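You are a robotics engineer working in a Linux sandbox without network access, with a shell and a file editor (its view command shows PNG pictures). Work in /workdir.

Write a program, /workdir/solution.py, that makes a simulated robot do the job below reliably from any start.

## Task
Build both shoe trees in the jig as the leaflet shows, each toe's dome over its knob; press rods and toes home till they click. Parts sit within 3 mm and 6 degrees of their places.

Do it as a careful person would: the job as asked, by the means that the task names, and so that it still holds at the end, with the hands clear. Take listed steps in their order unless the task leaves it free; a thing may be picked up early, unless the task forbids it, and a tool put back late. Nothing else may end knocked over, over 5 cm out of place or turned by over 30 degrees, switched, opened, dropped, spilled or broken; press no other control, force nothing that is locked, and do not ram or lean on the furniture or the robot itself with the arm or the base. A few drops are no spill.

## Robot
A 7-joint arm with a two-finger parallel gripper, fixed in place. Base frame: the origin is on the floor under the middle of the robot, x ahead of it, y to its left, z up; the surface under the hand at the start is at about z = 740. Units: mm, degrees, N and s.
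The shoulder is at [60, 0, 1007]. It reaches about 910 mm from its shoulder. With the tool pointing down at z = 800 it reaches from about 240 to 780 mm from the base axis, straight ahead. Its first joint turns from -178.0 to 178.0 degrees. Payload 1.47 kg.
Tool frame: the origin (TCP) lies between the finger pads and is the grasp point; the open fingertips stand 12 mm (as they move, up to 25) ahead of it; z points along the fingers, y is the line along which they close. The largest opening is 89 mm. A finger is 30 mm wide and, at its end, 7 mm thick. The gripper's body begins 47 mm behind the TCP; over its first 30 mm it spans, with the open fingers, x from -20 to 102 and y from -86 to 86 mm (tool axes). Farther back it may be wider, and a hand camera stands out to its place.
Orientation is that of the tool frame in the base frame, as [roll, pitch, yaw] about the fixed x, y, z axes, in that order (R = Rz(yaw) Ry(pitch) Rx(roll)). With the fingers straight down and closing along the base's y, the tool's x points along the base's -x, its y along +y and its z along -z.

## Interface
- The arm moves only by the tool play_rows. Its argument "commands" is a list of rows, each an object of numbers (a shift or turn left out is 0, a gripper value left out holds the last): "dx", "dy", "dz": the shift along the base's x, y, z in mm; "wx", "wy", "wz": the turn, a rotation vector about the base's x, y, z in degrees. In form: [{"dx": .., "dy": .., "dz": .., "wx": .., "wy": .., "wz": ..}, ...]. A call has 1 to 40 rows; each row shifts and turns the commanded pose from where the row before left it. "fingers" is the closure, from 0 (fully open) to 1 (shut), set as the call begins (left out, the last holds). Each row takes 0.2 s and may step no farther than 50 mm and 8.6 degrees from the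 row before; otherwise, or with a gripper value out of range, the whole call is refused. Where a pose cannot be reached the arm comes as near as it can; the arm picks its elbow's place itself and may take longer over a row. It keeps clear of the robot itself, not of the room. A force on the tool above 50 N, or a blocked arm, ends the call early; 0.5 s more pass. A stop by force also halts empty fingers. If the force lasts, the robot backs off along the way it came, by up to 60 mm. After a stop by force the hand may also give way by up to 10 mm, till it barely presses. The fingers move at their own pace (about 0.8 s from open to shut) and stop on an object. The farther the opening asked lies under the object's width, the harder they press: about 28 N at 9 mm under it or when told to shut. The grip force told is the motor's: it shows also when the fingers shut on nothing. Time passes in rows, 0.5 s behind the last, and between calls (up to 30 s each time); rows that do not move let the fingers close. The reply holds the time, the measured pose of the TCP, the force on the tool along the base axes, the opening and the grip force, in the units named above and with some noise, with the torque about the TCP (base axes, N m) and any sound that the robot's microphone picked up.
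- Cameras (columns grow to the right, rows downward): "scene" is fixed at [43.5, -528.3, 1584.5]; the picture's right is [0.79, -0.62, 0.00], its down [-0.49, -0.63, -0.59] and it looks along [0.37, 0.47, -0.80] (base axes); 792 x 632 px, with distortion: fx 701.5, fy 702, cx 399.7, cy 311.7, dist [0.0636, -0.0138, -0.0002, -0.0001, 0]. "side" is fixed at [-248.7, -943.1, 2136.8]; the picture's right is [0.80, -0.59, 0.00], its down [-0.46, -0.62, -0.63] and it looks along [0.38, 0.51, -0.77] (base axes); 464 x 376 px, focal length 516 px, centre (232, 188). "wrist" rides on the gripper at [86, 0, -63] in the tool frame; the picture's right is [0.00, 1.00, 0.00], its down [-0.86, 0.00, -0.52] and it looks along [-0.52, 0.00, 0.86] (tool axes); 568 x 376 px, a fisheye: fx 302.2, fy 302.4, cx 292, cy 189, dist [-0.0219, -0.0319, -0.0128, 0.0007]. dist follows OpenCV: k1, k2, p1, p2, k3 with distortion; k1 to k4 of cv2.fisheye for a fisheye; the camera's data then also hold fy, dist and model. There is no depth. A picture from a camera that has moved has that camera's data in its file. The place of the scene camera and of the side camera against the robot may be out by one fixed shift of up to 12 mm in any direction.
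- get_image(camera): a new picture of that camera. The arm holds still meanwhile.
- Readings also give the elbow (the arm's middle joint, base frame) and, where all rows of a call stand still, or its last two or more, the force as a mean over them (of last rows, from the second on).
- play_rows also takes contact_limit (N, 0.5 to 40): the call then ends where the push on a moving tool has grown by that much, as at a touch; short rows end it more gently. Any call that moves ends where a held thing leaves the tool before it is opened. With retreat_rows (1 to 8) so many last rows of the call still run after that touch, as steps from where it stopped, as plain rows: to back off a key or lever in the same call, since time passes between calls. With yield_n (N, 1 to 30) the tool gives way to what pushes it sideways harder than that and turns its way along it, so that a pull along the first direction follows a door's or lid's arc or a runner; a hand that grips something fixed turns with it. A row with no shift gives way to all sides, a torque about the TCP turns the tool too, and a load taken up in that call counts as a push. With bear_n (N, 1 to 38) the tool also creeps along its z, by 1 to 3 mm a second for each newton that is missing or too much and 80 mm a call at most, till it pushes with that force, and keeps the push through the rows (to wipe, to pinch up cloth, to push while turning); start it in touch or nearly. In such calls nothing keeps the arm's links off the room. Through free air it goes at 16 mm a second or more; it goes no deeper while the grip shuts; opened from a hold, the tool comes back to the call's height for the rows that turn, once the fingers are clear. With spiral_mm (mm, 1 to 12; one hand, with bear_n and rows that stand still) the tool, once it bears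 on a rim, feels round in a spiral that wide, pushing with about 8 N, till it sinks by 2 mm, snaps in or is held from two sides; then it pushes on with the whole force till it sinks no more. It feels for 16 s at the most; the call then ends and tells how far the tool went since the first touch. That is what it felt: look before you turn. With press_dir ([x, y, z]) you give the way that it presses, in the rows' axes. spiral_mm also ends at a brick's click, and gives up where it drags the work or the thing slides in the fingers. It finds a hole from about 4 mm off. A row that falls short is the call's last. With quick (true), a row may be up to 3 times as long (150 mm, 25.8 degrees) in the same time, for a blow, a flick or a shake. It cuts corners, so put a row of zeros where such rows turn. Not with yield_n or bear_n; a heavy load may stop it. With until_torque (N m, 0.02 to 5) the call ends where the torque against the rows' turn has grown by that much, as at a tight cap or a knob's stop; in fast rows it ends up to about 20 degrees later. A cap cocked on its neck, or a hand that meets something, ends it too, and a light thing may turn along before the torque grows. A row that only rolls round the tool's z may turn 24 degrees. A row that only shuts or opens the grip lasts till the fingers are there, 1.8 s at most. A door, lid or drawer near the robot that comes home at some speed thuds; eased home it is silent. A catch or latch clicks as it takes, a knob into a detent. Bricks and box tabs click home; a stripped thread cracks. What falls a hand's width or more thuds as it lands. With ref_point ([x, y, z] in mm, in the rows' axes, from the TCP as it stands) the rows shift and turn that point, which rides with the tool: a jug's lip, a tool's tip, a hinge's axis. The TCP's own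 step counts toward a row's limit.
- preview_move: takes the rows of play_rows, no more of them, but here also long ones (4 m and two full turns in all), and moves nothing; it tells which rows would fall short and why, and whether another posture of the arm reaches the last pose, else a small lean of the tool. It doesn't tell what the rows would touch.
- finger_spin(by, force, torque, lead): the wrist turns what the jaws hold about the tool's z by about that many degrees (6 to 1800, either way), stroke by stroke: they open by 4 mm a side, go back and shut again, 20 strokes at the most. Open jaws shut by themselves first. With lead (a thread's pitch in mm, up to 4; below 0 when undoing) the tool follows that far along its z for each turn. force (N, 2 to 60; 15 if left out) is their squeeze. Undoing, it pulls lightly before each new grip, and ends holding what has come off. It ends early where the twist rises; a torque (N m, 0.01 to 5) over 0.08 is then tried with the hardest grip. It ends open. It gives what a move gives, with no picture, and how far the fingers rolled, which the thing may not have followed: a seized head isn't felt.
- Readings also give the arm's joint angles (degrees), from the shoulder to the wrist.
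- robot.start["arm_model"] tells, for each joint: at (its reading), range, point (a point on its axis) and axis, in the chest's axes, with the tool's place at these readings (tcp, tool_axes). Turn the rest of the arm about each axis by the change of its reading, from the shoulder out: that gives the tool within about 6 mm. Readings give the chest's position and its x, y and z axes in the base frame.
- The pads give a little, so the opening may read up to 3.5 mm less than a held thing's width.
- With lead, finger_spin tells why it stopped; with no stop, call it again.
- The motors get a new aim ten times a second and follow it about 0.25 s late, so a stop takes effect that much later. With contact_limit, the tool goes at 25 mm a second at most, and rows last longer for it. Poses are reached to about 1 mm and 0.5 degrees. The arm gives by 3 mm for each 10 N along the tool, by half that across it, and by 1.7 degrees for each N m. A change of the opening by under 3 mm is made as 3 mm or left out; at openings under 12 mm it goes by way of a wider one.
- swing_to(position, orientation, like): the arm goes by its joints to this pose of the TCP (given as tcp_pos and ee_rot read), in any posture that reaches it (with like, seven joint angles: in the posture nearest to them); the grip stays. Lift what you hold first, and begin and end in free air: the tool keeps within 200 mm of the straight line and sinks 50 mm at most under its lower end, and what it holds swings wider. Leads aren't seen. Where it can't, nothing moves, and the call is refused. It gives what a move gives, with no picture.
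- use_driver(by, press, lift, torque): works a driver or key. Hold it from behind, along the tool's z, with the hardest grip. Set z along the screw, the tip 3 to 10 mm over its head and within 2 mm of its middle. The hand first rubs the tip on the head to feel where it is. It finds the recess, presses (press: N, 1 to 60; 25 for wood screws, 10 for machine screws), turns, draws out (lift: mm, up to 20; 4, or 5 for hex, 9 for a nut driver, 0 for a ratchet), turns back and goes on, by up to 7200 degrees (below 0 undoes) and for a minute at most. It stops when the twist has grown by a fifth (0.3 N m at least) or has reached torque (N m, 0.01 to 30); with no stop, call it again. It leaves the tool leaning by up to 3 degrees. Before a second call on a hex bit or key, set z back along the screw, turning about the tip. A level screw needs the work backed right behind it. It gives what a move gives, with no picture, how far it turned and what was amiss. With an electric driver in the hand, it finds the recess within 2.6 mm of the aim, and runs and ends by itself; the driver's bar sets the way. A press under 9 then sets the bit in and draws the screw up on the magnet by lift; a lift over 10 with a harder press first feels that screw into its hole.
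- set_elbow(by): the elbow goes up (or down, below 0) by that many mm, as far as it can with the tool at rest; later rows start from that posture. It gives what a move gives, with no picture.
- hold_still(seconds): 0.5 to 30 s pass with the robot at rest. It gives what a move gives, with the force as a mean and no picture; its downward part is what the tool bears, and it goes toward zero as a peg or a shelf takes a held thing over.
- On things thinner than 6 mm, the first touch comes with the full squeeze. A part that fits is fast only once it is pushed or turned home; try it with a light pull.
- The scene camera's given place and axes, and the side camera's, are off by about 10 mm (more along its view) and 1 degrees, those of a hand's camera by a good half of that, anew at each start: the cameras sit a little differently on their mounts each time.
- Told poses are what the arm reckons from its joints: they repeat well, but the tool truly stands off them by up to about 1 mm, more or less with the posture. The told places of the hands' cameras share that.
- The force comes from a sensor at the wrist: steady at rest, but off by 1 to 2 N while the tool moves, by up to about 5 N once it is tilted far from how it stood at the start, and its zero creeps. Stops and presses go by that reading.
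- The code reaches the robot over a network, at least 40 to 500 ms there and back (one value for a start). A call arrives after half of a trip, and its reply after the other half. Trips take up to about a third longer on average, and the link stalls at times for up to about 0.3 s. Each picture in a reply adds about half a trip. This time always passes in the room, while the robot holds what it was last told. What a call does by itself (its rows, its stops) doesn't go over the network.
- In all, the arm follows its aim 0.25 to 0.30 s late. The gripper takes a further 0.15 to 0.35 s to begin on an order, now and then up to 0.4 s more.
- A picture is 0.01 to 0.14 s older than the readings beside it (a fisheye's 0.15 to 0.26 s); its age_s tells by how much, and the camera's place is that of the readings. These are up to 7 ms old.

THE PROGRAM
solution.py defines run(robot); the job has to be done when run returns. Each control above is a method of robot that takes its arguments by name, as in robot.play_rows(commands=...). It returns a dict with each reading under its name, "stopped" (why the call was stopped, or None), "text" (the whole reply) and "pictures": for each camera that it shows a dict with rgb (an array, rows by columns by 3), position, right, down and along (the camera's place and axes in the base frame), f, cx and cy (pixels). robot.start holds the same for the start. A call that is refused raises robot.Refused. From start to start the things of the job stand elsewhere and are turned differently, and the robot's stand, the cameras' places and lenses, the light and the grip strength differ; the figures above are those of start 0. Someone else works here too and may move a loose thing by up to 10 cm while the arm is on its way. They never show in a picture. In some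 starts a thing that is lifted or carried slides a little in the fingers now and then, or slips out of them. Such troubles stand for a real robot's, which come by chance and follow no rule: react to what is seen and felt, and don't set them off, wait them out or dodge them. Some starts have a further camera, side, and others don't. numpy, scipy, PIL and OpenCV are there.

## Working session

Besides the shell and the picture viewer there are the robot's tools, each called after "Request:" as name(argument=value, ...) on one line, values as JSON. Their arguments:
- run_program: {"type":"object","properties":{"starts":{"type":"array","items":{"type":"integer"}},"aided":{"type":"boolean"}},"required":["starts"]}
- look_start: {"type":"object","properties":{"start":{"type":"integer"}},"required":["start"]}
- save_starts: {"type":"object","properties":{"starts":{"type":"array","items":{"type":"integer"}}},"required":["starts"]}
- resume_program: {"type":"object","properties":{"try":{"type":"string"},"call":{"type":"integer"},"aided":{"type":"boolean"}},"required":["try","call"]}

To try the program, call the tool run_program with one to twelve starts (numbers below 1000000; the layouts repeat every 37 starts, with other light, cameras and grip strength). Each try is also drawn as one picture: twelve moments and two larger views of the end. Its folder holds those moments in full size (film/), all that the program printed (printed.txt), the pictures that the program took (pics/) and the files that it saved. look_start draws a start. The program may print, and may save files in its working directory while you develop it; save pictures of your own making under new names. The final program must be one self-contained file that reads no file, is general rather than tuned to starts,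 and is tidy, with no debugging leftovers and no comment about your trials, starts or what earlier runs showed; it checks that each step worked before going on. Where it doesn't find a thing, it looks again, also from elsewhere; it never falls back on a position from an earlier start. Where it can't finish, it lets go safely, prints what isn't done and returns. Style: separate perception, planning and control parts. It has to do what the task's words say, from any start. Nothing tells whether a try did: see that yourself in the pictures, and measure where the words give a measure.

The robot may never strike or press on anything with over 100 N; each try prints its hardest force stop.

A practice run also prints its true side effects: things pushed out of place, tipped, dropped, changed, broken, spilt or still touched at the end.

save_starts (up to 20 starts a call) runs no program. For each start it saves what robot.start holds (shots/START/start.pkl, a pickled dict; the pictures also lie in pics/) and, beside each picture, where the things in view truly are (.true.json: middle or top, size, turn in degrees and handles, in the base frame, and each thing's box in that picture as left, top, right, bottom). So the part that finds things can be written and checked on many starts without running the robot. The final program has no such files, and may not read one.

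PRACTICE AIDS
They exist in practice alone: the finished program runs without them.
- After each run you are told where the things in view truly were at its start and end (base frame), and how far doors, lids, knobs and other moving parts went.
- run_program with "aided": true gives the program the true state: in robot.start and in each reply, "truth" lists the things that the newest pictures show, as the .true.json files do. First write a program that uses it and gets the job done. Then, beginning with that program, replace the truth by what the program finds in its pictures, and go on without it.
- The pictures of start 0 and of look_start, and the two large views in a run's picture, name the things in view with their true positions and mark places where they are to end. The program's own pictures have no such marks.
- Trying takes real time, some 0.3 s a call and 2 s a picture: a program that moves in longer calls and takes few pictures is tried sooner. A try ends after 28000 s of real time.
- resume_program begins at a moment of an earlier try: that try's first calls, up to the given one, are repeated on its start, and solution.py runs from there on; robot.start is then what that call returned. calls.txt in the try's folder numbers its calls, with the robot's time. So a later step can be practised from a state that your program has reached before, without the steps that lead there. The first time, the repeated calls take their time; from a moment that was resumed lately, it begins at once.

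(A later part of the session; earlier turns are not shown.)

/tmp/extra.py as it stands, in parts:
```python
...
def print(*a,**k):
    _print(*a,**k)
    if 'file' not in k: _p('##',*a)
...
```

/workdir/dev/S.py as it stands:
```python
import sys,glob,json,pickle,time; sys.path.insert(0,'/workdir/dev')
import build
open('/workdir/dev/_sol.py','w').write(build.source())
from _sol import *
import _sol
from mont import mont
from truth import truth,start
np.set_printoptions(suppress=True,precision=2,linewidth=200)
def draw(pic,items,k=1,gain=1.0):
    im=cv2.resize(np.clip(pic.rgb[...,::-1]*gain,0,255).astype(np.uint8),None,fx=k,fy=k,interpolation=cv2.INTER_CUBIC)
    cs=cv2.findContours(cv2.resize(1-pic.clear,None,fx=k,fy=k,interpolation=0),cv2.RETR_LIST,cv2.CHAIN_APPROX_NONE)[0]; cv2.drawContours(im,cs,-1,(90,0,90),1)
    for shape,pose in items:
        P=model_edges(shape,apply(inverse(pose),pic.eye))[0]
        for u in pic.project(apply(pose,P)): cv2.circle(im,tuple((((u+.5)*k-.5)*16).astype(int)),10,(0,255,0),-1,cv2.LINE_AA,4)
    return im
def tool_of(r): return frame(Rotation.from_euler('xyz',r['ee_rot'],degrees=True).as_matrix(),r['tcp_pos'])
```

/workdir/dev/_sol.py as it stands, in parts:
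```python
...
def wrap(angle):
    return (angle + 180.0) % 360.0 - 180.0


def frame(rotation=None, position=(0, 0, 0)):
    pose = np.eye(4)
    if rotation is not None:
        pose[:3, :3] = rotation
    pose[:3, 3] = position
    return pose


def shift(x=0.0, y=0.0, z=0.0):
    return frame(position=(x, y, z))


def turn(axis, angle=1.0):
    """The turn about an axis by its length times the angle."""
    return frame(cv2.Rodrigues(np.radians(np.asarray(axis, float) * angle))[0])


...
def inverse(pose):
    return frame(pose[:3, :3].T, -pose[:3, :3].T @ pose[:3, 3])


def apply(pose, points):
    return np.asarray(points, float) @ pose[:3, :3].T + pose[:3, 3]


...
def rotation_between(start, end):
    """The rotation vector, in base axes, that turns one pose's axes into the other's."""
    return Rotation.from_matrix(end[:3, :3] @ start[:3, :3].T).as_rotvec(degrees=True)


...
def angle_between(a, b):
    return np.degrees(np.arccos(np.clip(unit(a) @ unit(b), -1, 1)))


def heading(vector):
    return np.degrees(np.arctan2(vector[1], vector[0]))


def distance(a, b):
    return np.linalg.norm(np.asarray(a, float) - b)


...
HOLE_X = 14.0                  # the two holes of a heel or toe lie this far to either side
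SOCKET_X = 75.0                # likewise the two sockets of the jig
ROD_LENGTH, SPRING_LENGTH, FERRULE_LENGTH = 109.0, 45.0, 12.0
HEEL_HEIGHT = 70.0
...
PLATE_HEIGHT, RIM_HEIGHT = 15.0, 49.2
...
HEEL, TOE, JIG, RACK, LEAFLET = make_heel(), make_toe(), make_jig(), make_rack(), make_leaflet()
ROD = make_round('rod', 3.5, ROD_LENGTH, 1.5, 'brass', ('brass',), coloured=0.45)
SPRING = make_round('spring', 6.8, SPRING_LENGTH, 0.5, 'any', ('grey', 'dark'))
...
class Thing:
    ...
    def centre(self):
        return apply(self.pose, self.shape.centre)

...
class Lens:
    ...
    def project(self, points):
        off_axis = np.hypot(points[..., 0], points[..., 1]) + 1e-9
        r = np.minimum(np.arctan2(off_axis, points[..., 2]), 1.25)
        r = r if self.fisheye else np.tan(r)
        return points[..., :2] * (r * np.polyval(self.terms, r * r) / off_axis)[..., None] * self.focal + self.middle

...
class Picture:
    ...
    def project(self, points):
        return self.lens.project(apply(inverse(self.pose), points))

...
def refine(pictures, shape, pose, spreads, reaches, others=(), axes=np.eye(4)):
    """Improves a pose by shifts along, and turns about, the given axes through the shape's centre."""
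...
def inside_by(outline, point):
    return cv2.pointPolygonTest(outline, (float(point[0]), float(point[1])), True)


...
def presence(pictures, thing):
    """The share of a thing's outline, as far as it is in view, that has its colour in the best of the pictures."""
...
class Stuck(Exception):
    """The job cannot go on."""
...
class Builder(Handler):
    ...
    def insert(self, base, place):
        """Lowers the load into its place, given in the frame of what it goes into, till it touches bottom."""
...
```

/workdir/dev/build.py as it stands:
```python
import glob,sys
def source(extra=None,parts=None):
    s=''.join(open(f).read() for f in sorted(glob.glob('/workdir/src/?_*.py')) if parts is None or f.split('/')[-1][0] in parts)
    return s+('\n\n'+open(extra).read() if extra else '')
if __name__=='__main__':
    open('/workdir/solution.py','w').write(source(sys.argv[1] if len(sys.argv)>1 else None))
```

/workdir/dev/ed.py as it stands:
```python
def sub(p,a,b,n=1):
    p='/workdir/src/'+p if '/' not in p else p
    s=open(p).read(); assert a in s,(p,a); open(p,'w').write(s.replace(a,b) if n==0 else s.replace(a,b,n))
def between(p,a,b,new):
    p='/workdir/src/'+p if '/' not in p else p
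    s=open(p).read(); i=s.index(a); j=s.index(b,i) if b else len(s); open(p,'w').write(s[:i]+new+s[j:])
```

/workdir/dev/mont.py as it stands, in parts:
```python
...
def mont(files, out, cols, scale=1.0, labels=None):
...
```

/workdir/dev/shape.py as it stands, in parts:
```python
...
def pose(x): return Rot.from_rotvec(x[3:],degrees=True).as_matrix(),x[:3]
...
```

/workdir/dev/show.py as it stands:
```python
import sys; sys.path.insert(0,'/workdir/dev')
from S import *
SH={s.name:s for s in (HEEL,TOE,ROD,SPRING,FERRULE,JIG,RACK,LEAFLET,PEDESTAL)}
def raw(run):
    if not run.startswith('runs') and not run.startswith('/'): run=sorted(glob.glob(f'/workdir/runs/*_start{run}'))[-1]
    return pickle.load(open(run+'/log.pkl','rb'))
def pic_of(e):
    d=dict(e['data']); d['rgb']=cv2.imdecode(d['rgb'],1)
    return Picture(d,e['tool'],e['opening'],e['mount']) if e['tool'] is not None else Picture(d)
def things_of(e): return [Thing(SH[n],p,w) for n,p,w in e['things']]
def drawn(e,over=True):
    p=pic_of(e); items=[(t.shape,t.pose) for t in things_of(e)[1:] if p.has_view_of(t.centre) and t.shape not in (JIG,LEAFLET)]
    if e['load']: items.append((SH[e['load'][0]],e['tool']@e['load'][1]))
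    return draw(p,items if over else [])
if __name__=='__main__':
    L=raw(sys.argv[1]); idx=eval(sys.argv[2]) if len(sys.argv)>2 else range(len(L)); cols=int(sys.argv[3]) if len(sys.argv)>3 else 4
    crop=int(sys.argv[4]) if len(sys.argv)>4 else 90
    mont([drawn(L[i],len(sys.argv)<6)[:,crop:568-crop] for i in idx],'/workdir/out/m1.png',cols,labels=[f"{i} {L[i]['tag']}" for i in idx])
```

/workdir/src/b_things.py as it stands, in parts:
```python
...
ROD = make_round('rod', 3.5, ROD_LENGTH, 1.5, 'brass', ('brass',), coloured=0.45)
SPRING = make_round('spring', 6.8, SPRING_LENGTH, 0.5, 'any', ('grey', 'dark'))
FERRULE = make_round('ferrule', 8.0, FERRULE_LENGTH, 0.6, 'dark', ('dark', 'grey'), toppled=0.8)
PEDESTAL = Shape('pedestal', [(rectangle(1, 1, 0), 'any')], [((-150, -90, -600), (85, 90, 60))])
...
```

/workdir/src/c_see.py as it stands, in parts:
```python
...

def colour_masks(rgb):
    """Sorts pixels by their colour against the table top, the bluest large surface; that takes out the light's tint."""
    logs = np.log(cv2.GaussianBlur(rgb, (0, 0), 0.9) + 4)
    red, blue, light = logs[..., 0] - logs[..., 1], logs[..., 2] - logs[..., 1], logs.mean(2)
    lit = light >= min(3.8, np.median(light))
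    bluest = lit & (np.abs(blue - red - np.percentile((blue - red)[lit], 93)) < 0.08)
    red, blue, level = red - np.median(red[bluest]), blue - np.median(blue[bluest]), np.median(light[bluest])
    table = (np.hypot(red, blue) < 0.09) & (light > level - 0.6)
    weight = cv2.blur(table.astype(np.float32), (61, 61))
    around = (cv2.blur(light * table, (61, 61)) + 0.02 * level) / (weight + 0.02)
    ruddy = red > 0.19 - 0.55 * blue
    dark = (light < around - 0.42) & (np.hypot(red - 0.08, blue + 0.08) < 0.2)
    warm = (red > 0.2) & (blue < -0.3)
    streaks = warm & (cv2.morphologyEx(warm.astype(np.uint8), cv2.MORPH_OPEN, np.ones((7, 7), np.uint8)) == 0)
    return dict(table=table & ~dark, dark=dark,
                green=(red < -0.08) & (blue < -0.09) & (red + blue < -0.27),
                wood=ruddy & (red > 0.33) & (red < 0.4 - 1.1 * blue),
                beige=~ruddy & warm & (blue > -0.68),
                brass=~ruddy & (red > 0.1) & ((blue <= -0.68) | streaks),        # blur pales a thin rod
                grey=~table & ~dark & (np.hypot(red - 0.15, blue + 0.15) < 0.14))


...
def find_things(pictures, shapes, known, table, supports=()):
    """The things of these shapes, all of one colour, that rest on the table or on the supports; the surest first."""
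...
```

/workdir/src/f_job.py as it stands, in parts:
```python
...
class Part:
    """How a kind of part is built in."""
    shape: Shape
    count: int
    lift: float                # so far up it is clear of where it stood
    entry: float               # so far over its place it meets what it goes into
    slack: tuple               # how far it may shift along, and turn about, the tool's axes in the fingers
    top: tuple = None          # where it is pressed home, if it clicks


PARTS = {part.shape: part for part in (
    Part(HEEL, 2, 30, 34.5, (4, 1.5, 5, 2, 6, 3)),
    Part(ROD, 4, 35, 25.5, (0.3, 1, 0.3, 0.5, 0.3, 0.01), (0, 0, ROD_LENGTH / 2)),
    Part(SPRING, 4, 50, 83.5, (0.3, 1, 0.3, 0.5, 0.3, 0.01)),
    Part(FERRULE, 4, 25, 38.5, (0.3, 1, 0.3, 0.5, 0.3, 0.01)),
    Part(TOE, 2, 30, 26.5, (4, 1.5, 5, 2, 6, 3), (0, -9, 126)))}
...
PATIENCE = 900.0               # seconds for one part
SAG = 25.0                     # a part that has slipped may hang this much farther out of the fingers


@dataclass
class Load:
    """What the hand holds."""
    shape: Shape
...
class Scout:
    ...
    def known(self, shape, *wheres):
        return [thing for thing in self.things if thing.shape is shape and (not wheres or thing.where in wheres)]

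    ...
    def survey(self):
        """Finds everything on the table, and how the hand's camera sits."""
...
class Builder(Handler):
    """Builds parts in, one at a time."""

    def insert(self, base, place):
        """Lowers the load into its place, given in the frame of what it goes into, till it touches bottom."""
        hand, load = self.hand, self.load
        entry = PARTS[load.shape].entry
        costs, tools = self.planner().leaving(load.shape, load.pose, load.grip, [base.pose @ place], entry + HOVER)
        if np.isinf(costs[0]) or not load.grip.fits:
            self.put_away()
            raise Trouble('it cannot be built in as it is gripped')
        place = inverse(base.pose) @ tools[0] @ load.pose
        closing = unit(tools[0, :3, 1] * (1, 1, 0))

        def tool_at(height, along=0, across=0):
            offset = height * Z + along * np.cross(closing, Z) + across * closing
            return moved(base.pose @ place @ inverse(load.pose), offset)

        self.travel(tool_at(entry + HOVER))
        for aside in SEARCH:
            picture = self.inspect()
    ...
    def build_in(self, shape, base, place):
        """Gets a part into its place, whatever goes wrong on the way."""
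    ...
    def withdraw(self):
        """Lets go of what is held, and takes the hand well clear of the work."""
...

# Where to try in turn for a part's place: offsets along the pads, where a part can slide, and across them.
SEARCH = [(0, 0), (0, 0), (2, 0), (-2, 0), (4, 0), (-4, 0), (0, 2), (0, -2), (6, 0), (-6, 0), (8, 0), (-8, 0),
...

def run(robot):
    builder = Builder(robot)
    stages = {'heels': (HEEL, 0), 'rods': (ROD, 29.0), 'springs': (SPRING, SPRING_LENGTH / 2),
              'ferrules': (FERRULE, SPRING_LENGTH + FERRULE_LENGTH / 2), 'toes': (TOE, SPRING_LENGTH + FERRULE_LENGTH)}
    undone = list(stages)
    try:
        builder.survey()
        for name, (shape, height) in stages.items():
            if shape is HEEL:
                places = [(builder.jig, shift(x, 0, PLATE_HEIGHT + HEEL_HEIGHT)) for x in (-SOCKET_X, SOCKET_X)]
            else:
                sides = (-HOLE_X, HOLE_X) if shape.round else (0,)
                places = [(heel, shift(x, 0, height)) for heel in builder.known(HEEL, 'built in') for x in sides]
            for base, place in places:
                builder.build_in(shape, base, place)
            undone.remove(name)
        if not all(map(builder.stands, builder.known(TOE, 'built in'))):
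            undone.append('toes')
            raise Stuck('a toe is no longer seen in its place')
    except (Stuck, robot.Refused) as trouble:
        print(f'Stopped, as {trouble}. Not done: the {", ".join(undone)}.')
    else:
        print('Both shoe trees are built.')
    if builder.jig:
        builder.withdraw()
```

View /workdir/out/m1.png

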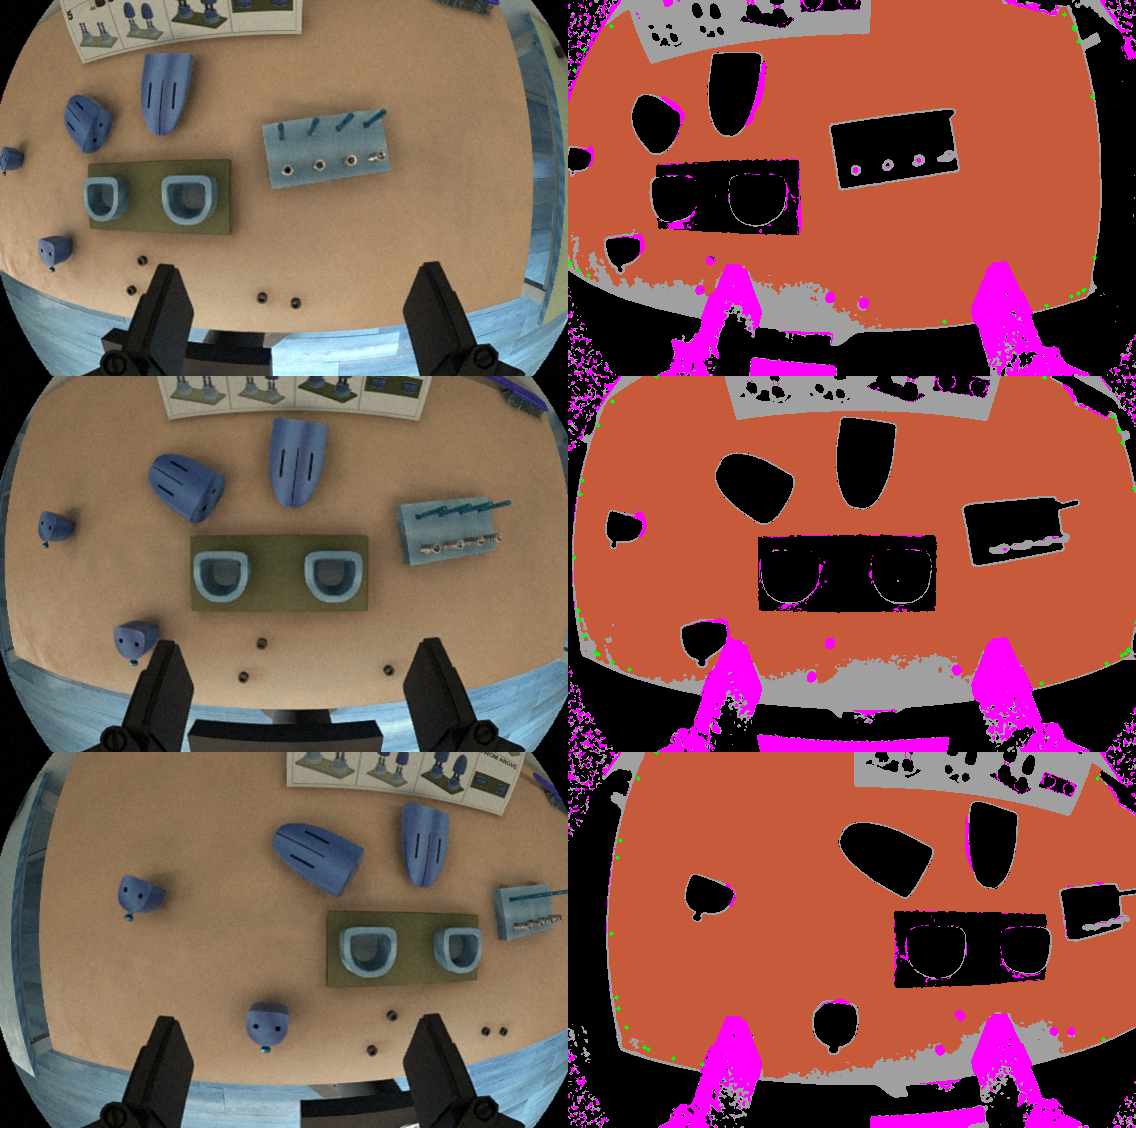

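```bash
cd /workdir && cat dev/t_shots.py dev/t_find.py | cut -c1-220; ls shots | wc -l; ls runs/*/log.pkl | wc -l; nproc; free -g | head -2
```

```text
import sys; sys.path.insert(0,'/workdir/dev')
from S import *
for R in list(Rotation.random(50))+[Rotation.from_euler('xyz',[30,90,10],degrees=True)]:
    assert np.allclose(Rotation.from_euler('xyz',roll_pitch_yaw(frame(R.as_matrix())),degrees=True).as_matrix(),R.as_matrix())
bad=0
for d in sorted(glob.glob('/workdir/shots/*'),key=lambda s:int(s.split('/')[-1])):
    st=pickle.load(open(d+'/start.pkl','rb')); out=[]
    T=json.load(open(d+'/pics/000_scene.true.json')); T=T['things'] if isinstance(T,dict) else T
    J=[t for t in T if 'jig' in t['name']]
    res={cam:find_jig(Picture(data)) for cam,data in st['pictures'].items() if cam!='wrist'}
    txt={c:r and (r[0][:2,3].round(),round(heading(r[0][:,0])),round(r[1].support,2),r[1].edges) for c,r in res.items()}
    r=res['scene']
    if r is None or r[1].support<0.6 or (J and distance(J[0]['centre'][:2],r[0][:2,3])>35): print(d[-4:],J and J[0]['centre'],txt)
import sys; sys.path.insert(0,'dev')
from S import *
for f in sys.argv[1:]:
    s=int(f.split('start')[1].split('/')[0])
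    log=pickle.load(open(f+'/log.pkl','rb'))
    pics=[Picture(*l) for l in log]
    V=pics[:5] if len(pics)<13 else pics[8:]
    jig,f=find_jig(V[2])
    me,jp,fit=calibrate(pics,jig,np.eye(4))
    for p in pics: p.correct(me)
    t=time.time(); table=find_table(V); known=[Thing(JIG,jp)]
    L=find_leaflet(pics,jp); print(s,jp[:3,3],'leaflet',(inverse(jp)@L)[:3,3],heading((inverse(jp)@L)[:,0]),time.time()-t); known.append(Thing(LEAFLET,L))
    T=truth(s)
    for shapes,n in (([RACK],2),([HEEL,TOE],6),([FERRULE],6)):
        t=time.time(); F=find_things(V,shapes,known,table,n,0.2); print(round(time.time()-t,1),end=' ')
        for f in F:
            c=apply(f.pose,(0,9.5,-35)) if f.shape is HEEL else apply(f.pose,(0,2.5,63)) if f.shape is TOE else f.centre
            tt=min(T,key=lambda t:distance(t['centre'],c))
            print(f.shape.name,round(f.score,2),(c-tt['centre']).round(1) if f.shape is not RACK else '',end='; ')
        known+=[f for f in F if f.score>.45]; print()
58
95
2
               total        used        free      shared  buff/cache   available
Mem:               3           0           3           0           0           3
```

```bash
cd /workdir && python3 - <<'E'
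import sys; sys.path.insert(0,'/workdir/dev')
from ed import sub
sub('c_see.py',"""    return dict(table=table & ~dark, dark=dark,
""","""    grey = ~table & ~dark & (np.hypot(red - 0.15, blue + 0.15) < 0.14)
    return dict(table=table & ~dark, dark=dark, grey=grey,
""")
sub('c_see.py',"""                grey=~table & ~dark & (np.hypot(red - 0.15, blue + 0.15) < 0.14))
""","""                steel=grey & (np.sqrt(relief(red) ** 2 + relief(blue) ** 2 + relief(light / 3) ** 2) > 0.07))
""")
sub('c_see.py',"""def colour_masks(rgb):""",'''def relief(image):
    """How far each pixel stands out from the median around it; warm light on the table, which looks grey, does not."""
    levels = np.clip(128 + 128 * (image - np.median(image)), 0, 255).astype(np.uint8)
    return (levels.astype(np.float32) - cv2.medianBlur(levels, 61)) / 128


def colour_masks(rgb):''')
sub('b_things.py',"('grey', 'dark')","('steel', 'dark')")
sub('b_things.py',"('dark', 'grey')","('dark', 'steel')")
E
cat > dev/t_small.py <<'E'
# finds the ferrules in the first sweep of logged runs, with either mask
import sys,re; sys.path.insert(0,'/workdir/dev')
from show import *
def truths(e): tr=e['truth']; return tr['things'] if isinstance(tr,dict) else tr or []
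tot={}
runs={r.split('start')[1]:r for r in sorted(glob.glob('/workdir/runs/*_start*')) if glob.glob(r+'/log.pkl') and r.split('/')[-1]>='015'}
for s,run in runs.items():
    try: L=raw(run)
    except Exception as e: continue
    if len(L)<14 or not isinstance(L[0],dict) or not L[0]['truth'] or 'sweep' not in L[0]['tag'] or 'table' not in L[0]: continue
    e=L[5]; K=[t for t in things_of(e)[1:] if t.shape is not FERRULE]
    T=np.unique([t['centre'] for i in range(5) for t in truths(L[i]) if 'ferrule' in t['name']],axis=0)
    P=[pic_of(dict(L[i],mount=e['mount'])) for i in range(5)]; out=[]
    for mask in sys.argv[1:]:
        FERRULE.colours=('dark',mask)
        F=find_things(P,[FERRULE],K,e['table'])
        hit=[min(distance(f.centre,t) for t in T)<14 for f in F]
        out.append((sum(hit),len(F)-sum(hit),all(hit[:4]))); tot[mask]=tot.get(mask,0)+np.array([1,len(T),*out[-1]])
    if any(o!=(4,0,True) for o in out): print(run[14:],len(T),out,flush=True)
print(tot)
E
time python3 dev/t_small.py grey steel 2>&1 | tail -30
```

```text
022_start43 4 [(np.int64(4), np.int64(1), False), (np.int64(4), np.int64(1), False)]
022_start53 4 [(np.int64(4), np.int64(1), True), (np.int64(4), np.int64(1), True)]
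023_start58 4 [(np.int64(4), np.int64(1), True), (np.int64(4), np.int64(1), True)]
024_start62 4 [(np.int64(4), np.int64(1), True), (np.int64(4), np.int64(1), True)]
028_start77 4 [(np.int64(4), np.int64(1), True), (np.int64(4), np.int64(1), True)]
030_start93 4 [(np.int64(4), np.int64(1), True), (np.int64(4), np.int64(1), True)]
034_start99 4 [(np.int64(4), np.int64(1), True), (np.int64(4), np.int64(1), True)]
036_start217 4 [(np.int64(2), np.int64(0), True), (np.int64(4), np.int64(0), True)]
{'grey': array([ 60, 240, 238,   7,  59]), 'steel': array([ 60, 240, 240,   7,  59])}
real	2m8.943s
user	2m6.760s
sys	0m1.544s
```

```bash
cd /workdir && cat > /tmp/fp.py <<'E'
import sys,re; sys.path.insert(0,'/workdir/dev')
from show import *
def truths(e): tr=e['truth']; return tr['things'] if isinstance(tr,dict) else tr or []
ims=[];lab=[]
for run in '022_start43 022_start53 023_start58 024_start62 028_start77 030_start93 034_start99'.split():
    L=raw('runs/'+run); e=L[5]; K=[t for t in things_of(e)[1:] if t.shape is not FERRULE]
    T=np.unique([t['centre'] for i in range(5) for t in truths(L[i]) if 'ferrule' in t['name']],axis=0)
    P=[pic_of(dict(L[i],mount=e['mount'])) for i in range(5)]
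    F=find_things(P,[FERRULE],K,e['table'])
    for k,f in enumerate(F):
        if min(distance(f.centre,t) for t in T)>14:
            p=min(P,key=lambda p:angle_between(f.centre-p.eye,p.pose[:3,2])); u=p.project(f.centre).astype(int)
            im=np.pad(draw(p,[(FERRULE,f.pose)],3),((120,120),(120,120),(0,0)))[u[1]*3:u[1]*3+240,u[0]*3:u[0]*3+240]
            ims.append(im); lab.append(f'{run[-3:]} {k}'); print(run,k,f.centre,round(inside_by(e['table'],f.centre)),distance(f.centre,(60,0,1007)).round())
mont(ims,'/workdir/out/m1.png',4,labels=lab)
# presence of built-in and racked small parts
res={}
for run in sorted(glob.glob('/workdir/runs/03[046]_*')):
    L=raw(run)
    for i,e in enumerate(L):
        if e['tag'].startswith('stands') or i==10:
            p=pic_of(e); ths=things_of(e)
            for t in ([t for t in ths if t.where=='built in'][-1:] if i>10 else [t for t in ths if t.where=='racked']):
                if t.shape in (SPRING,FERRULE):
                    v=[]
                    for m in ('grey','steel'):
                        t.shape.colours=(m,'dark'); v.append(presence([p],t))
                    res.setdefault((t.shape.name,t.where),[]).append(v)
for k,v in res.items(): print(k,len(v),np.percentile(v,[0,5,50],axis=0).T)
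E
python3 /tmp/fp.py
```

```text
022_start43 3 [ 832.05 -729.49  746.  ] 17 1094.0
022_start53 4 [ 869.36 -208.88  746.  ] 24 876.0
023_start58 4 [-117.19  746.45  746.  ] 31 810.0
024_start62 4 [ 869.33 -691.92  748.  ] 25 1096.0
028_start77 4 [1041.62  280.05  748.  ] 11 1053.0
030_start93 4 [1121.64  176.18  746.  ] 23 1107.0
034_start99 4 [ 886.27 -812.82  746.  ] -1 1188.0Traceback (most recent call last):
  File "/tmp/fp.py", line 15, in <module>
    mont(ims,'/workdir/out/m1.png',4,labels=lab)
    ~~~~^^^^^^^^^^^^^^^^^^^^^^^^^^^^^^^^^^^^^^^^
  File "/workdir/dev/mont.py", line 4, in mont
    ims=[cv2.resize(i,None,fx=scale,fy=scale,interpolation=cv2.INTER_AREA if scale<1 else cv2.INTER_CUBIC) for i in ims]
         ~~~~~~~~~~^^^^^^^^^^^^^^^^^^^^^^^^^^^^^^^^^^^^^^^^^^^^^^^^^^^^^^^^^^^^^^^^^^^^^^^^^^^^^^^^^^^^^^^
cv2.error: OpenCV(4.12.0) /io/opencv/modules/imgproc/src/resize.cpp:4208: error: (-215:Assertion failed) !ssize.empty() in function 'resize'
```

View /workdir/out/m1.png

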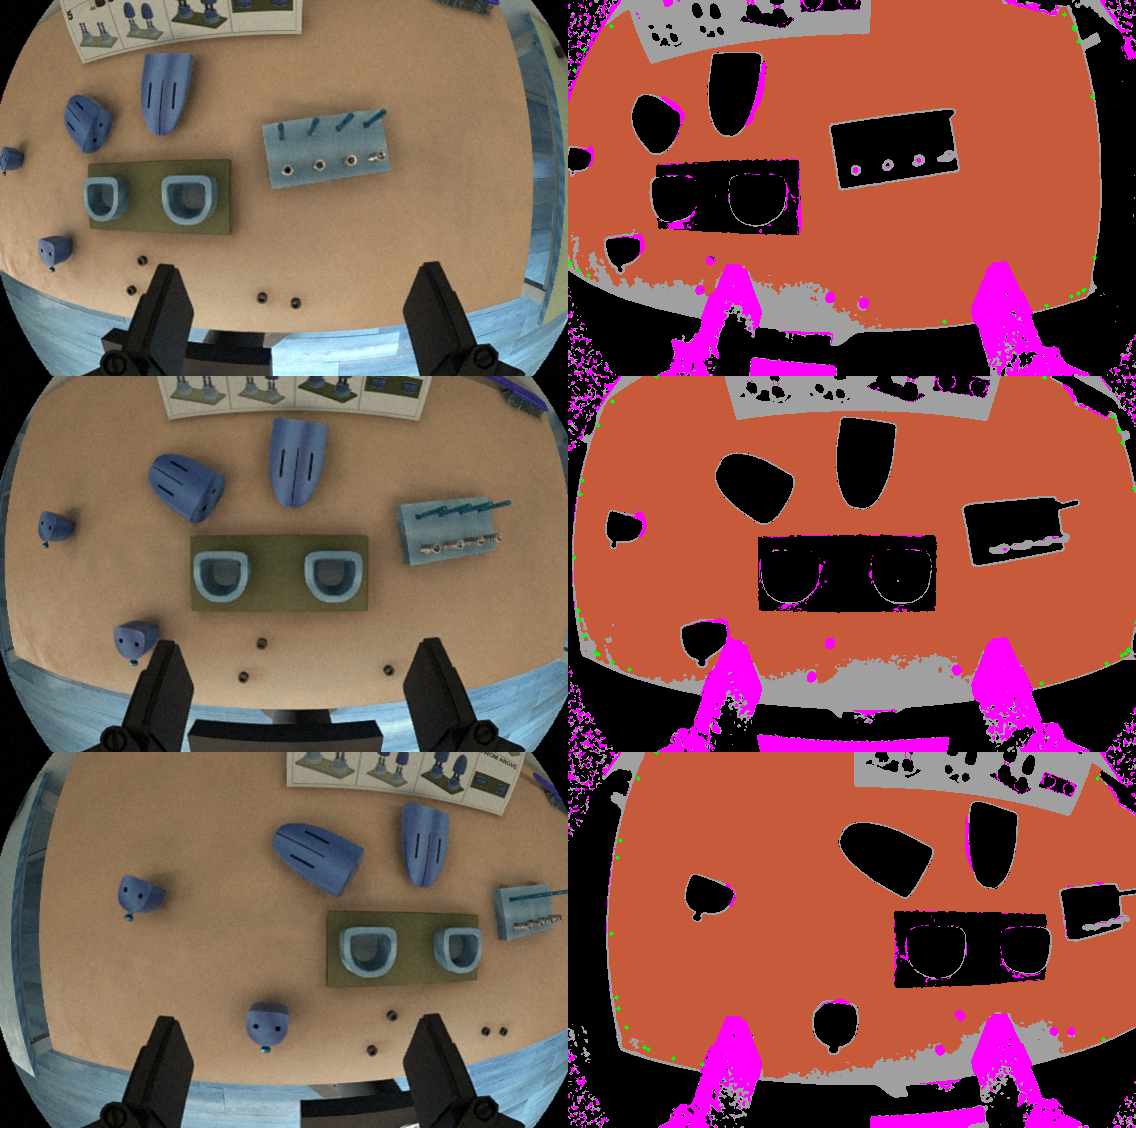

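```bash
cd /workdir && python3 - <<'E'
s=open('/tmp/fp.py').read()
s=s[:s.index('ims=[];lab')]+s[s.index('# presence'):]
exec(s)
E
cat > dev/t_yaw.py <<'E'
# turn of heels and toes against the jig, over time
import sys,re; sys.path.insert(0,'/workdir/dev')
from show import *
def truths(e): tr=e['truth']; return tr['things'] if isinstance(tr,dict) else tr or []
for run in sys.argv[1:]:
    L=raw(run); J=[t for e in L for t in truths(e) if 'jig' in t['name']]
    if not J: continue
    jig=things_of(L[-1])[1].pose; jy=J[0]['turn_deg'] if 'turn_deg' in J[0] else J[0].get('turn')
    hist={}
    for i,e in enumerate(L):
        for t in truths(e):
            c=np.array(t['centre']); loc=apply(inverse(jig),c)
            if t['name'] in('heel block','toe block') and abs(abs(loc[0])-75)<5 and abs(loc[1])<15 and abs(c[2]-(791 if 'heel' in t['name'] else 946))<1.5:
                y=round(wrap(t.get('turn_deg',t.get('turn'))-jy),1); h=hist.setdefault((t['name'][:4],int(np.sign(loc[0]))),[])
                if not h or abs(h[-1][1]-y)>0.6: h.append((i,y))
    print(run[5:],{f'{k[0]}{k[1]}':v for k,v in hist.items()})
E
python3 - <<'E'
import sys; sys.path.insert(0,'/workdir/dev')
from show import *
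L=raw('runs/036_start214'); tr=L[-1]['truth']; T=tr['things'] if isinstance(tr,dict) else tr
print([t for t in T if 'toe' in t['name']][:1])
E
```

```text
('spring', 'racked') 64 [[0. 0. 0.]
 [0. 0. 0.]]
('spring', 'built in') 71 [[0.   0.32 0.64]
 [0.   0.29 0.61]]
('ferrule', 'built in') 64 [[0.   0.2  0.6 ]
 [0.   0.19 0.59]]
[{'name': 'toe block', 'centre': [476.0, 299.0, 946.0], 'size': [78.0, 47.0, 126.0], 'yaw': -48.0, 'tilt': 0, 'foot_top_z': [883.0, 1009.0]}]
```

```bash
cd /workdir && sed -i "s/J\[0\]\['turn_deg'\] if 'turn_deg' in J\[0\] else J\[0\].get('turn')/J[0]['yaw']/; s/t.get('turn_deg',t.get('turn'))/t['yaw']/; s/h.append((i,y))/h.append((i,int(y)))/" dev/t_yaw.py && python3 dev/t_yaw.py runs/02[89]_* runs/030_* runs/036_* | sed "s/[(),']//g" | cut -c1-230
```

```text
(no output)
```

```bash
cd /workdir && sed -i "s/; J=\[t for e in L.*$//; /if not J: continue/d; s/jy=J\[0\]\['yaw'\]/jy=45*round(heading(jig[:,0])\/45)/" dev/t_yaw.py && python3 - <<'E'
import sys; sys.path.insert(0,'/workdir/dev')
from show import *
L=raw('runs/036_start214'); print(heading(things_of(L[-1])[1].pose[:,0]), [t.shape.name for t in things_of(L[-1])][:3])
E
python3 dev/t_yaw.py runs/02[89]_* runs/030_* runs/036_* | sed "s/[(),']//g" | cut -c1-230
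```

```text
135.02819294032085 ['pedestal', 'jig', 'leaflet']
028_start74 {heel-1: [14 -180 41 -179] heel1: [19 -180 51 -179]}
028_start75 {heel-1: [15 -180 25 -179 30 179 45 -180] heel1: [20 -180 35 179 55 -180] toe -1: [93 179] toe 1: [106 -180]}
028_start76 {heel-1: [15 -179 25 -178 30 -180] heel1: [20 -180 55 -179 60 179]}
028_start77 {heel-1: [15 -180 30 179 50 -180] heel1: [20 -180 55 -179] toe -1: [89 179] toe 1: [102 -179]}
028_start78 {heel-1: [15 -180] heel1: [20 -180 35 -179 40 179 106 -180] toe -1: [93 -179] toe 1: [106 -180]}
028_start79 {heel-1: [15 -180] heel1: [20 -180 35 -179 40 -180] toe -1: [89 -180] toe 1: [111 -179]}
028_start80 {heel-1: [14 -179 24 -177 29 -179 44 -178 49 -179 88 -178] heel1: [19 -180 34 179 39 178 99 179] toe -1: [88 -179] toe 1: [99 -178]}
028_start81 {heel-1: [14 -180 24 -179 29 179] heel1: [19 -180 39 179 59 178] toe -1: [84 179] toe 1: [89 178]}
028_start82 {heel-1: [14 -180 24 -179 29 -180 44 -179 49 179] heel1: [19 -180 54 -179 59 -180] toe -1: [99 179] toe 1: [108 -179]}
028_start83 {heel-1: [15 -180 25 -179 30 -180] heel1: [20 -180 94 -179 121 -180] toe -1: [112 -180] toe 1: [122 -179]}
029_start73 {heel-1: [15 -180 25 -179 30 -180] heel1: [20 -180 35 -179 40 -180] toe -1: [105 -180] toe 1: [120 -180]}
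029_start74 {heel-1: [14 -180] heel1: [19 -179 61 -178 72 -179 92 -178] toe -1: [125 -180] toe 1: [133 -177]}
029_start76 {heel-1: [23 -180 38 -179 73 -178 97 -179] heel1: [28 -180] toe -1: [97 -178] toe 1: [132 -180]}
029_start84 {heel-1: [15 -180 26 179 31 -178 47 -180 52 178] heel1: [20 -180 36 -179 41 -178 57 -179 62 -178] toe -1: [92 178] toe 1: [100 -178]}
029_start85 {heel-1: [22 -180 32 -179] heel1: [27 179 42 -180] toe -1: [96 -178] toe 1: [105 -177]}
029_start86 {heel-1: [15 -180 25 179 30 178 66 179] heel1: [20 -180 35 179 40 178 77 179] toe -1: [91 179] toe 1: [105 179]}
030_start87 {heel-1: [15 -180 30 -179 45 -180 100 -179] heel1: [20 -180 35 -179 40 -180] toe -1: [100 -176] toe 1: [120 -180]}
030_start88 {heel-1: [15 -179 34 -180 100 179] heel1: [24 -180 39 179] toe -1: [100 176] toe 1: [114 178]}
030_start89 {heel-1: [15 -179 105 -180] heel1: [20 -180 40 179 118 -180] toe -1: [105 -179] toe 1: [119 -180]}
030_start90 {heel-1: [22 -179 32 -178 37 -177 57 -178 72 -177 77 -178] heel1: [27 -180 47 -179 67 -177] toe -1: [97 -178] toe 1: [109 -177]}
030_start91 {heel-1: [15 -179 30 -180 45 -179] heel1: [20 -180 35 -179 40 -180 55 179] toe -1: [100 -179] toe 1: [114 -180]}
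030_start92 {heel-1: [15 -179 25 -180] heel1: [20 179 35 -180 40 179] toe -1: [96 -180] toe 1: [105 179]}
030_start93 {heel-1: [15 -180 25 -179 96 -180] heel1: [20 -180 40 -179] toe -1: [96 -179] toe 1: [110 -179]}
030_start94 {heel-1: [22 -180] heel1: [27 179 42 178] toe -1: [101 -180] toe 1: [117 178]}
030_start95 {heel-1: [15 -180] heel1: [34 -180 69 -179] toe -1: [103 179] toe 1: [117 -179]}
030_start96 {heel-1: [15 -180 45 179] heel1: [20 -179] toe -1: [90 -180]}
036_start214 {heel-1: [15 -179 25 -180 30 179 104 -180] heel1: [20 -180 48 179 113 -180] toe -1: [104 177] toe 1: [113 -180]}
036_start217 {heel-1: [47 -180 82 -179] heel1: [52 -180 67 -179 92 -180]}
```

```bash
cd /workdir && cat > /tmp/y.py <<'E'
import sys,re; sys.path.insert(0,'/workdir/dev')
from show import *
def truths(e): tr=e['truth']; return tr['things'] if isinstance(tr,dict) else tr or []
for run in sys.argv[1:]:
    L=raw(run); jig=things_of(L[-1])[1].pose; jy=45*round(heading(jig[:,0])/45)
    for i,e in enumerate(L[:-1]):
        if e['load'] and e['load'][0]=='toe' and e['tag'].startswith('inspect<insert') and L[i+1]['tag'].startswith('stands'):
            c=apply(e['tool']@e['load'][1],TOE.centre)
            def near(e,n): return min([t for t in truths(e) if n in t['name']],key=lambda t:distance(t['centre'][:2],c[:2]),default=dict(yaw=np.nan,tilt=0))
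            t=near(e,'toe'); p=pic_of(e)
            est=refine([p],TOE,e['tool']@e['load'][1],(4,1.5,5,2,6,3),(4,2),axes=e['tool'])[0]
            heel=min([h for h in things_of(e) if h.shape is HEEL],key=lambda h:distance(h.centre[:2],c[:2]))
            w=lambda a:round(wrap(a-jy),1)
            tl=(inverse(e['load'][1]))
            print(run[5:],'hover true',w(t['yaw']+180),'est',w(heading(est[:,0])),'| heel est',w(heading(heel.pose[:,0])),'true',w(near(L[i+1],'heel')['yaw']+180),'| toe end',w(near(L[i+1],'toe')['yaw']+180),near(L[i+1],'toe')['tilt'],'toolz in toe',tl[:3,2].round(1))
E
python3 /tmp/y.py runs/029_* runs/030_* runs/036_*
```

```text
029_start73 hover true 1.0 est 1.0 | heel est 0.7 true 0.0 | toe end 0.0 0 toolz in toe [-0.  -0.2 -1. ]
029_start73 hover true 0.0 est 0.2 | heel est 0.3 true 0.0 | toe end 0.0 0 toolz in toe [ 0. -0. -1.]
029_start74 hover true 0.0 est 0.4 | heel est 0.2 true 0.0 | toe end 0.0 0 toolz in toe [-0. -0. -1.]
029_start74 hover true 2.0 est 1.7 | heel est 2.1 true 2.0 | toe end 3.0 0 toolz in toe [-0.   0.7 -0.7]
029_start76 hover true 2.0 est 1.9 | heel est 1.9 true 1.0 | toe end 2.0 0 toolz in toe [ 0. -0. -1.]
029_start76 hover true 0.0 est 0.5 | heel est 0.4 true 0.0 | toe end 0.0 0 toolz in toe [ 0. -0. -1.]
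029_start84 hover true -1.0 est -1.5 | heel est -1.7 true -2.0 | toe end -2.0 0 toolz in toe [-0. -0. -1.]
029_start84 hover true 2.0 est 2.4 | heel est 2.5 true 2.0 | toe end 2.0 0 toolz in toe [ 0.   0.2 -1. ]
029_start85 hover true 2.0 est 1.6 | heel est 1.6 true 1.0 | toe end 2.0 0 toolz in toe [-0. -0. -1.]
029_start85 hover true 1.0 est 0.8 | heel est 0.6 true 0.0 | toe end 3.0 0 toolz in toe [ 0. -0. -1.]
029_start86 hover true -1.0 est -1.0 | heel est -1.1 true -1.0 | toe end -1.0 0 toolz in toe [-0. -0. -1.]
029_start86 hover true -1.0 est -1.1 | heel est -1.0 true -1.0 | toe end -1.0 0 toolz in toe [-0. -0. -1.]
030_start87 hover true 3.0 est 3.7 | heel est 3.7 true 1.0 | toe end 4.0 0 toolz in toe [ 0. -0. -1.]
030_start87 hover true 0.0 est 0.3 | heel est 0.5 true 0.0 | toe end 0.0 0 toolz in toe [ 0. -0. -1.]
030_start88 hover true -4.0 est -3.8 | heel est -3.6 true -1.0 | toe end -4.0 0 toolz in toe [-0. -0. -1.]
030_start88 hover true -2.0 est -1.6 | heel est -1.8 true -1.0 | toe end -2.0 0 toolz in toe [-0. -0. -1.]
030_start89 hover true 1.0 est 1.6 | heel est 0.9 true 0.0 | toe end 1.0 0 toolz in toe [-0. -0. -1.]
030_start89 hover true 0.0 est -0.2 | heel est -0.2 true 0.0 | toe end 0.0 0 toolz in toe [ 0. -0. -1.]
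030_start90 hover true 3.0 est 2.7 | heel est 2.6 true 2.0 | toe end 2.0 0 toolz in toe [-0. -0. -1.]
030_start90 hover true 3.0 est 3.1 | heel est 3.0 true 3.0 | toe end 3.0 0 toolz in toe [-0. -0. -1.]
030_start91 hover true 1.0 est 1.2 | heel est 1.2 true 1.0 | toe end 1.0 0 toolz in toe [-0. -0. -1.]
030_start91 hover true -1.0 est -0.5 | heel est -0.5 true -1.0 | toe end 0.0 0 toolz in toe [-0. -0. -1.]
030_start92 hover true 0.0 est -0.5 | heel est -0.4 true 0.0 | toe end 0.0 0 toolz in toe [ 0. -0. -1.]
030_start92 hover true -1.0 est -0.7 | heel est -0.8 true -1.0 | toe end -1.0 0 toolz in toe [-0. -0. -1.]
030_start93 hover true 0.0 est 0.3 | heel est 0.7 true 0.0 | toe end 1.0 0 toolz in toe [-0. -0. -1.]
030_start93 hover true 1.0 est 0.7 | heel est 0.7 true 1.0 | toe end 1.0 0 toolz in toe [-0. -0. -1.]
030_start94 hover true 0.0 est 0.3 | heel est 0.2 true 0.0 | toe end 0.0 0 toolz in toe [-0. -0. -1.]
030_start94 hover true -2.0 est -2.4 | heel est -2.2 true -2.0 | toe end -2.0 0 toolz in toe [ 0.  -0.2 -1. ]
030_start95 hover true -1.0 est -0.5 | heel est -0.3 true 0.0 | toe end -1.0 0 toolz in toe [-0. -0. -1.]
030_start95 hover true 1.0 est 1.2 | heel est 1.2 true 1.0 | toe end 1.0 0 toolz in toe [-0. -0. -1.]
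030_start96 hover true 0.0 est 0.3 | heel est 0.2 true -1.0 | toe end 0.0 0 toolz in toe [ 0. -0. -1.]
036_start214 hover true -3.0 est -2.9 | heel est -2.6 true 0.0 | toe end -3.0 0 toolz in toe [ 0. -0. -1.]
036_start214 hover true 0.0 est 0.1 | heel est -0.0 true 0.0 | toe end 0.0 0 toolz in toe [ 0. -0. -1.]
```

```bash
cd /workdir && python3 - <<'E'
import sys; sys.path.insert(0,'/workdir/dev')
from ed import sub,between
F='f_job.py'
sub(F,"""    count: int
    lift: float """,'''    count: int
    height: float              # of its place, over the jig's origin for a heel and else over the heel's
    lift: float ''')
between(F,"PARTS = {","HOVER =","""PARTS = {part.shape: part for part in (        # in the leaflet's order
    Part(HEEL, 2, PLATE_HEIGHT + HEEL_HEIGHT, 30, 34.5, (4, 1.5, 5, 2, 6, 3)),
    Part(ROD, 4, 29.0, 35, 25.5, (0.3, 1, 0.3, 0.5, 0.3, 0.01), (0, 0, ROD_LENGTH / 2)),
    Part(SPRING, 4, SPRING_LENGTH / 2, 50, 83.5, (0.3, 1, 0.3, 0.5, 0.3, 0.01)),
    Part(FERRULE, 4, SPRING_LENGTH + FERRULE_LENGTH / 2, 25, 38.5, (0.3, 1, 0.3, 0.5, 0.3, 0.01)),
    Part(TOE, 2, SPRING_LENGTH + FERRULE_LENGTH, 30, 26.5, (4, 1.5, 5, 2, 6, 3), (0, -9, 126)))}
""")
# SEARCH belongs with the other constants
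between(F,"# Where to try in turn","def run(robot)","")
sub(F,"""SAG = 25.0                     # a part that has slipped may hang this much farther out of the fingers
""","""SAG = 25.0                     # a part that has slipped may hang this much farther out of the fingers

# Where to try in turn for a part's place: offsets along the pads, where a part can slide, and across them.
SEARCH = [(0, 0), (0, 0), (2, 0), (-2, 0), (4, 0), (-4, 0), (0, 2), (0, -2), (6, 0), (-6, 0), (8, 0), (-8, 0),
          (2.5, 2), (-2.5, -2), (2.5, -2), (-2.5, 2)]
""")
sub(F,'''    """Builds parts in, one at a time."""
''','''    """Builds parts in, one at a time."""

    def places_for(self, shape):
        """Where parts of a shape go: each as what it goes into, and its pose in that thing's frame."""
        height, heels = PARTS[shape].height, self.known(HEEL, 'built in')
        if shape is HEEL:
            return [(self.jig, shift(x, 0, height)) for x in (-SOCKET_X, SOCKET_X)]
        if shape is TOE:        # a heel has play in its socket, so its toe is squared half way to the jig
            return [(heel, shift(z=height) @ turn(Z, rotation_between(heel.pose, self.jig.pose)[2] / 2))
                    for heel in heels]
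        return [(heel, shift(x, 0, height)) for heel in heels for x in (-HOLE_X, HOLE_X)]
''')
between(F,"def run(robot)",None,'''def run(robot):
    builder, undone = Builder(robot), list(PARTS)
    try:
        builder.survey()
        for shape in PARTS:
            for base, place in builder.places_for(shape):
                builder.build_in(shape, base, place)
            undone.remove(shape)
        if not all(map(builder.stands, builder.known(TOE, 'built in'))):
            undone.append(TOE)
            raise Stuck('a toe is no longer seen in its place')
    except (Stuck, robot.Refused) as trouble:
        print(f'Stopped, as {trouble}. Not done: the {", ".join(shape.name + "s" for shape in undone)}.')
    else:
        print('Both shoe trees are built.')
    if builder.jig:
        builder.withdraw()
''')
E
tail -32 src/f_job.py; python3 dev/build.py dev/log.py; python3 dev/t_refind.py runs/034_* 2>&1 | cut -c1-120 | tail -40
```

```text
            self.find_missing(near)
        return None

    def withdraw(self):
        """Lets go of what is held, and takes the hand well clear of the work."""
        if self.load and self.hand.is_empty():
            self.load = None
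        for _ in range(3):
            with contextlib.suppress(Trouble):
                if self.load:
                    self.put_away()
                self.travel(looking_at(apply(self.jig.pose, 100 * Z), heading(-self.jig.pose[:, 1]), 40, 380))
                return self.hand.set_opening(WIDE_OPEN)


def run(robot):
    builder, undone = Builder(robot), list(PARTS)
    try:
        builder.survey()
        for shape in PARTS:
            for base, place in builder.places_for(shape):
                builder.build_in(shape, base, place)
            undone.remove(shape)
        if not all(map(builder.stands, builder.known(TOE, 'built in'))):
            undone.append(TOE)
            raise Stuck('a toe is no longer seen in its place')
    except (Stuck, robot.Refused) as trouble:
        print(f'Stopped, as {trouble}. Not done: the {", ".join(shape.name + "s" for shape in undone)}.')
    else:
        print('Both shoe trees are built.')
    if builder.jig:
        builder.withdraw()
034_start119 13 heel loose err [-6.7 -2.4  0.1] z 30 tilt 98 98 0.6s
034_start119 51 rod loose err [-0.3  1.  -0.5] z 55 tilt 0 1 0.4s
034_start119 96 spring loose err [-113.   338.1 -101.2] z 7 tilt 90 0 8.8s
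034_start119 248 ferrule loose err [-0.7  0.4  1. ] z 8 tilt 90 90 0.9s
034_start120 34 rod loose err [ 0.1 -0.3 -0.5] z 4 tilt 90 90 0.4s
034_start120 62 spring loose err [0.5 0.6 0.5] z 23 tilt 0 0 1.9s
034_start120 89 ferrule loose err [-0.2 -0.6  0. ] z 6 tilt 0 180 1.0s
034_start98 19 heel loose err [-4.7  5.6  0.1] z 24 tilt 83 83 0.5s
034_start99 28 rod loose err [ 1.6  0.8 -0.5] z 4 tilt 90 90 0.4s
034_start99 52 rod loose err [ 0.1  0.5 -0.5] z 4 tilt 90 90 0.2s
034_start99 79 spring loose err [2.3 1.4 0.8] z 7 tilt 90 90 0.8s
034_start99 135 ferrule NONE
```

```bash
cd /workdir && grep -n "LANDED spring" runs/034_start119/trace.txt | cut -c1-160; sed "s/^st=pickle/SPRING.colours=('grey','dark')\nst=pickle/" dev/t_refind.py > /tmp/t_ref2.py; python3 /tmp/t_ref2.py runs/034_start119 | grep spring; python3 - <<'E'
import sys; sys.path.insert(0,'/workdir/dev')
from show import *
L=raw('runs/034_start119')
for i in (96,97,98,103,104,105,106): 
    e=L[i]; print(i,e['tag'][:30],[(t['centre'],t['tilt']) for t in e['truth'] if 'coil' in t['name'] and t['centre'][2]<800],[t.centre.round() for t in things_of(e) if t.shape is SPRING and t.where=='loose'])
E
```

```text
371:891 LANDED spring [-73.4  -2.7 107.7] tilt 0 NOT FOUND pics 96 117
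034_start119 96 spring loose err [-113.   338.1 -101.2] z 7 tilt 90 0 7.4s
96 stands<recover<build_in [([492.0, -258.0, 790.0], 0), ([487.0, -298.0, 790.0], 0)] []
97 views<views_of<stands [([492.0, -258.0, 790.0], 0), ([487.0, -298.0, 790.0], 0)] []
98 views<views_of<stands [([492.0, -258.0, 790.0], 0), ([487.0, -298.0, 790.0], 0)] []
103 views<sweep<find_missing [([492.0, -258.0, 790.0], 0), ([487.0, -298.0, 790.0], 0)] []
104 views<sweep<find_missing [([492.0, -258.0, 790.0], 0), ([487.0, -298.0, 790.0], 0)] []
105 views<sweep<find_missing [([492.0, -258.0, 790.0], 0), ([487.0, -298.0, 790.0], 0)] []
106 views<sweep<find_missing [([492.0, -258.0, 790.0], 0), ([487.0, -298.0, 790.0], 0)] []
```

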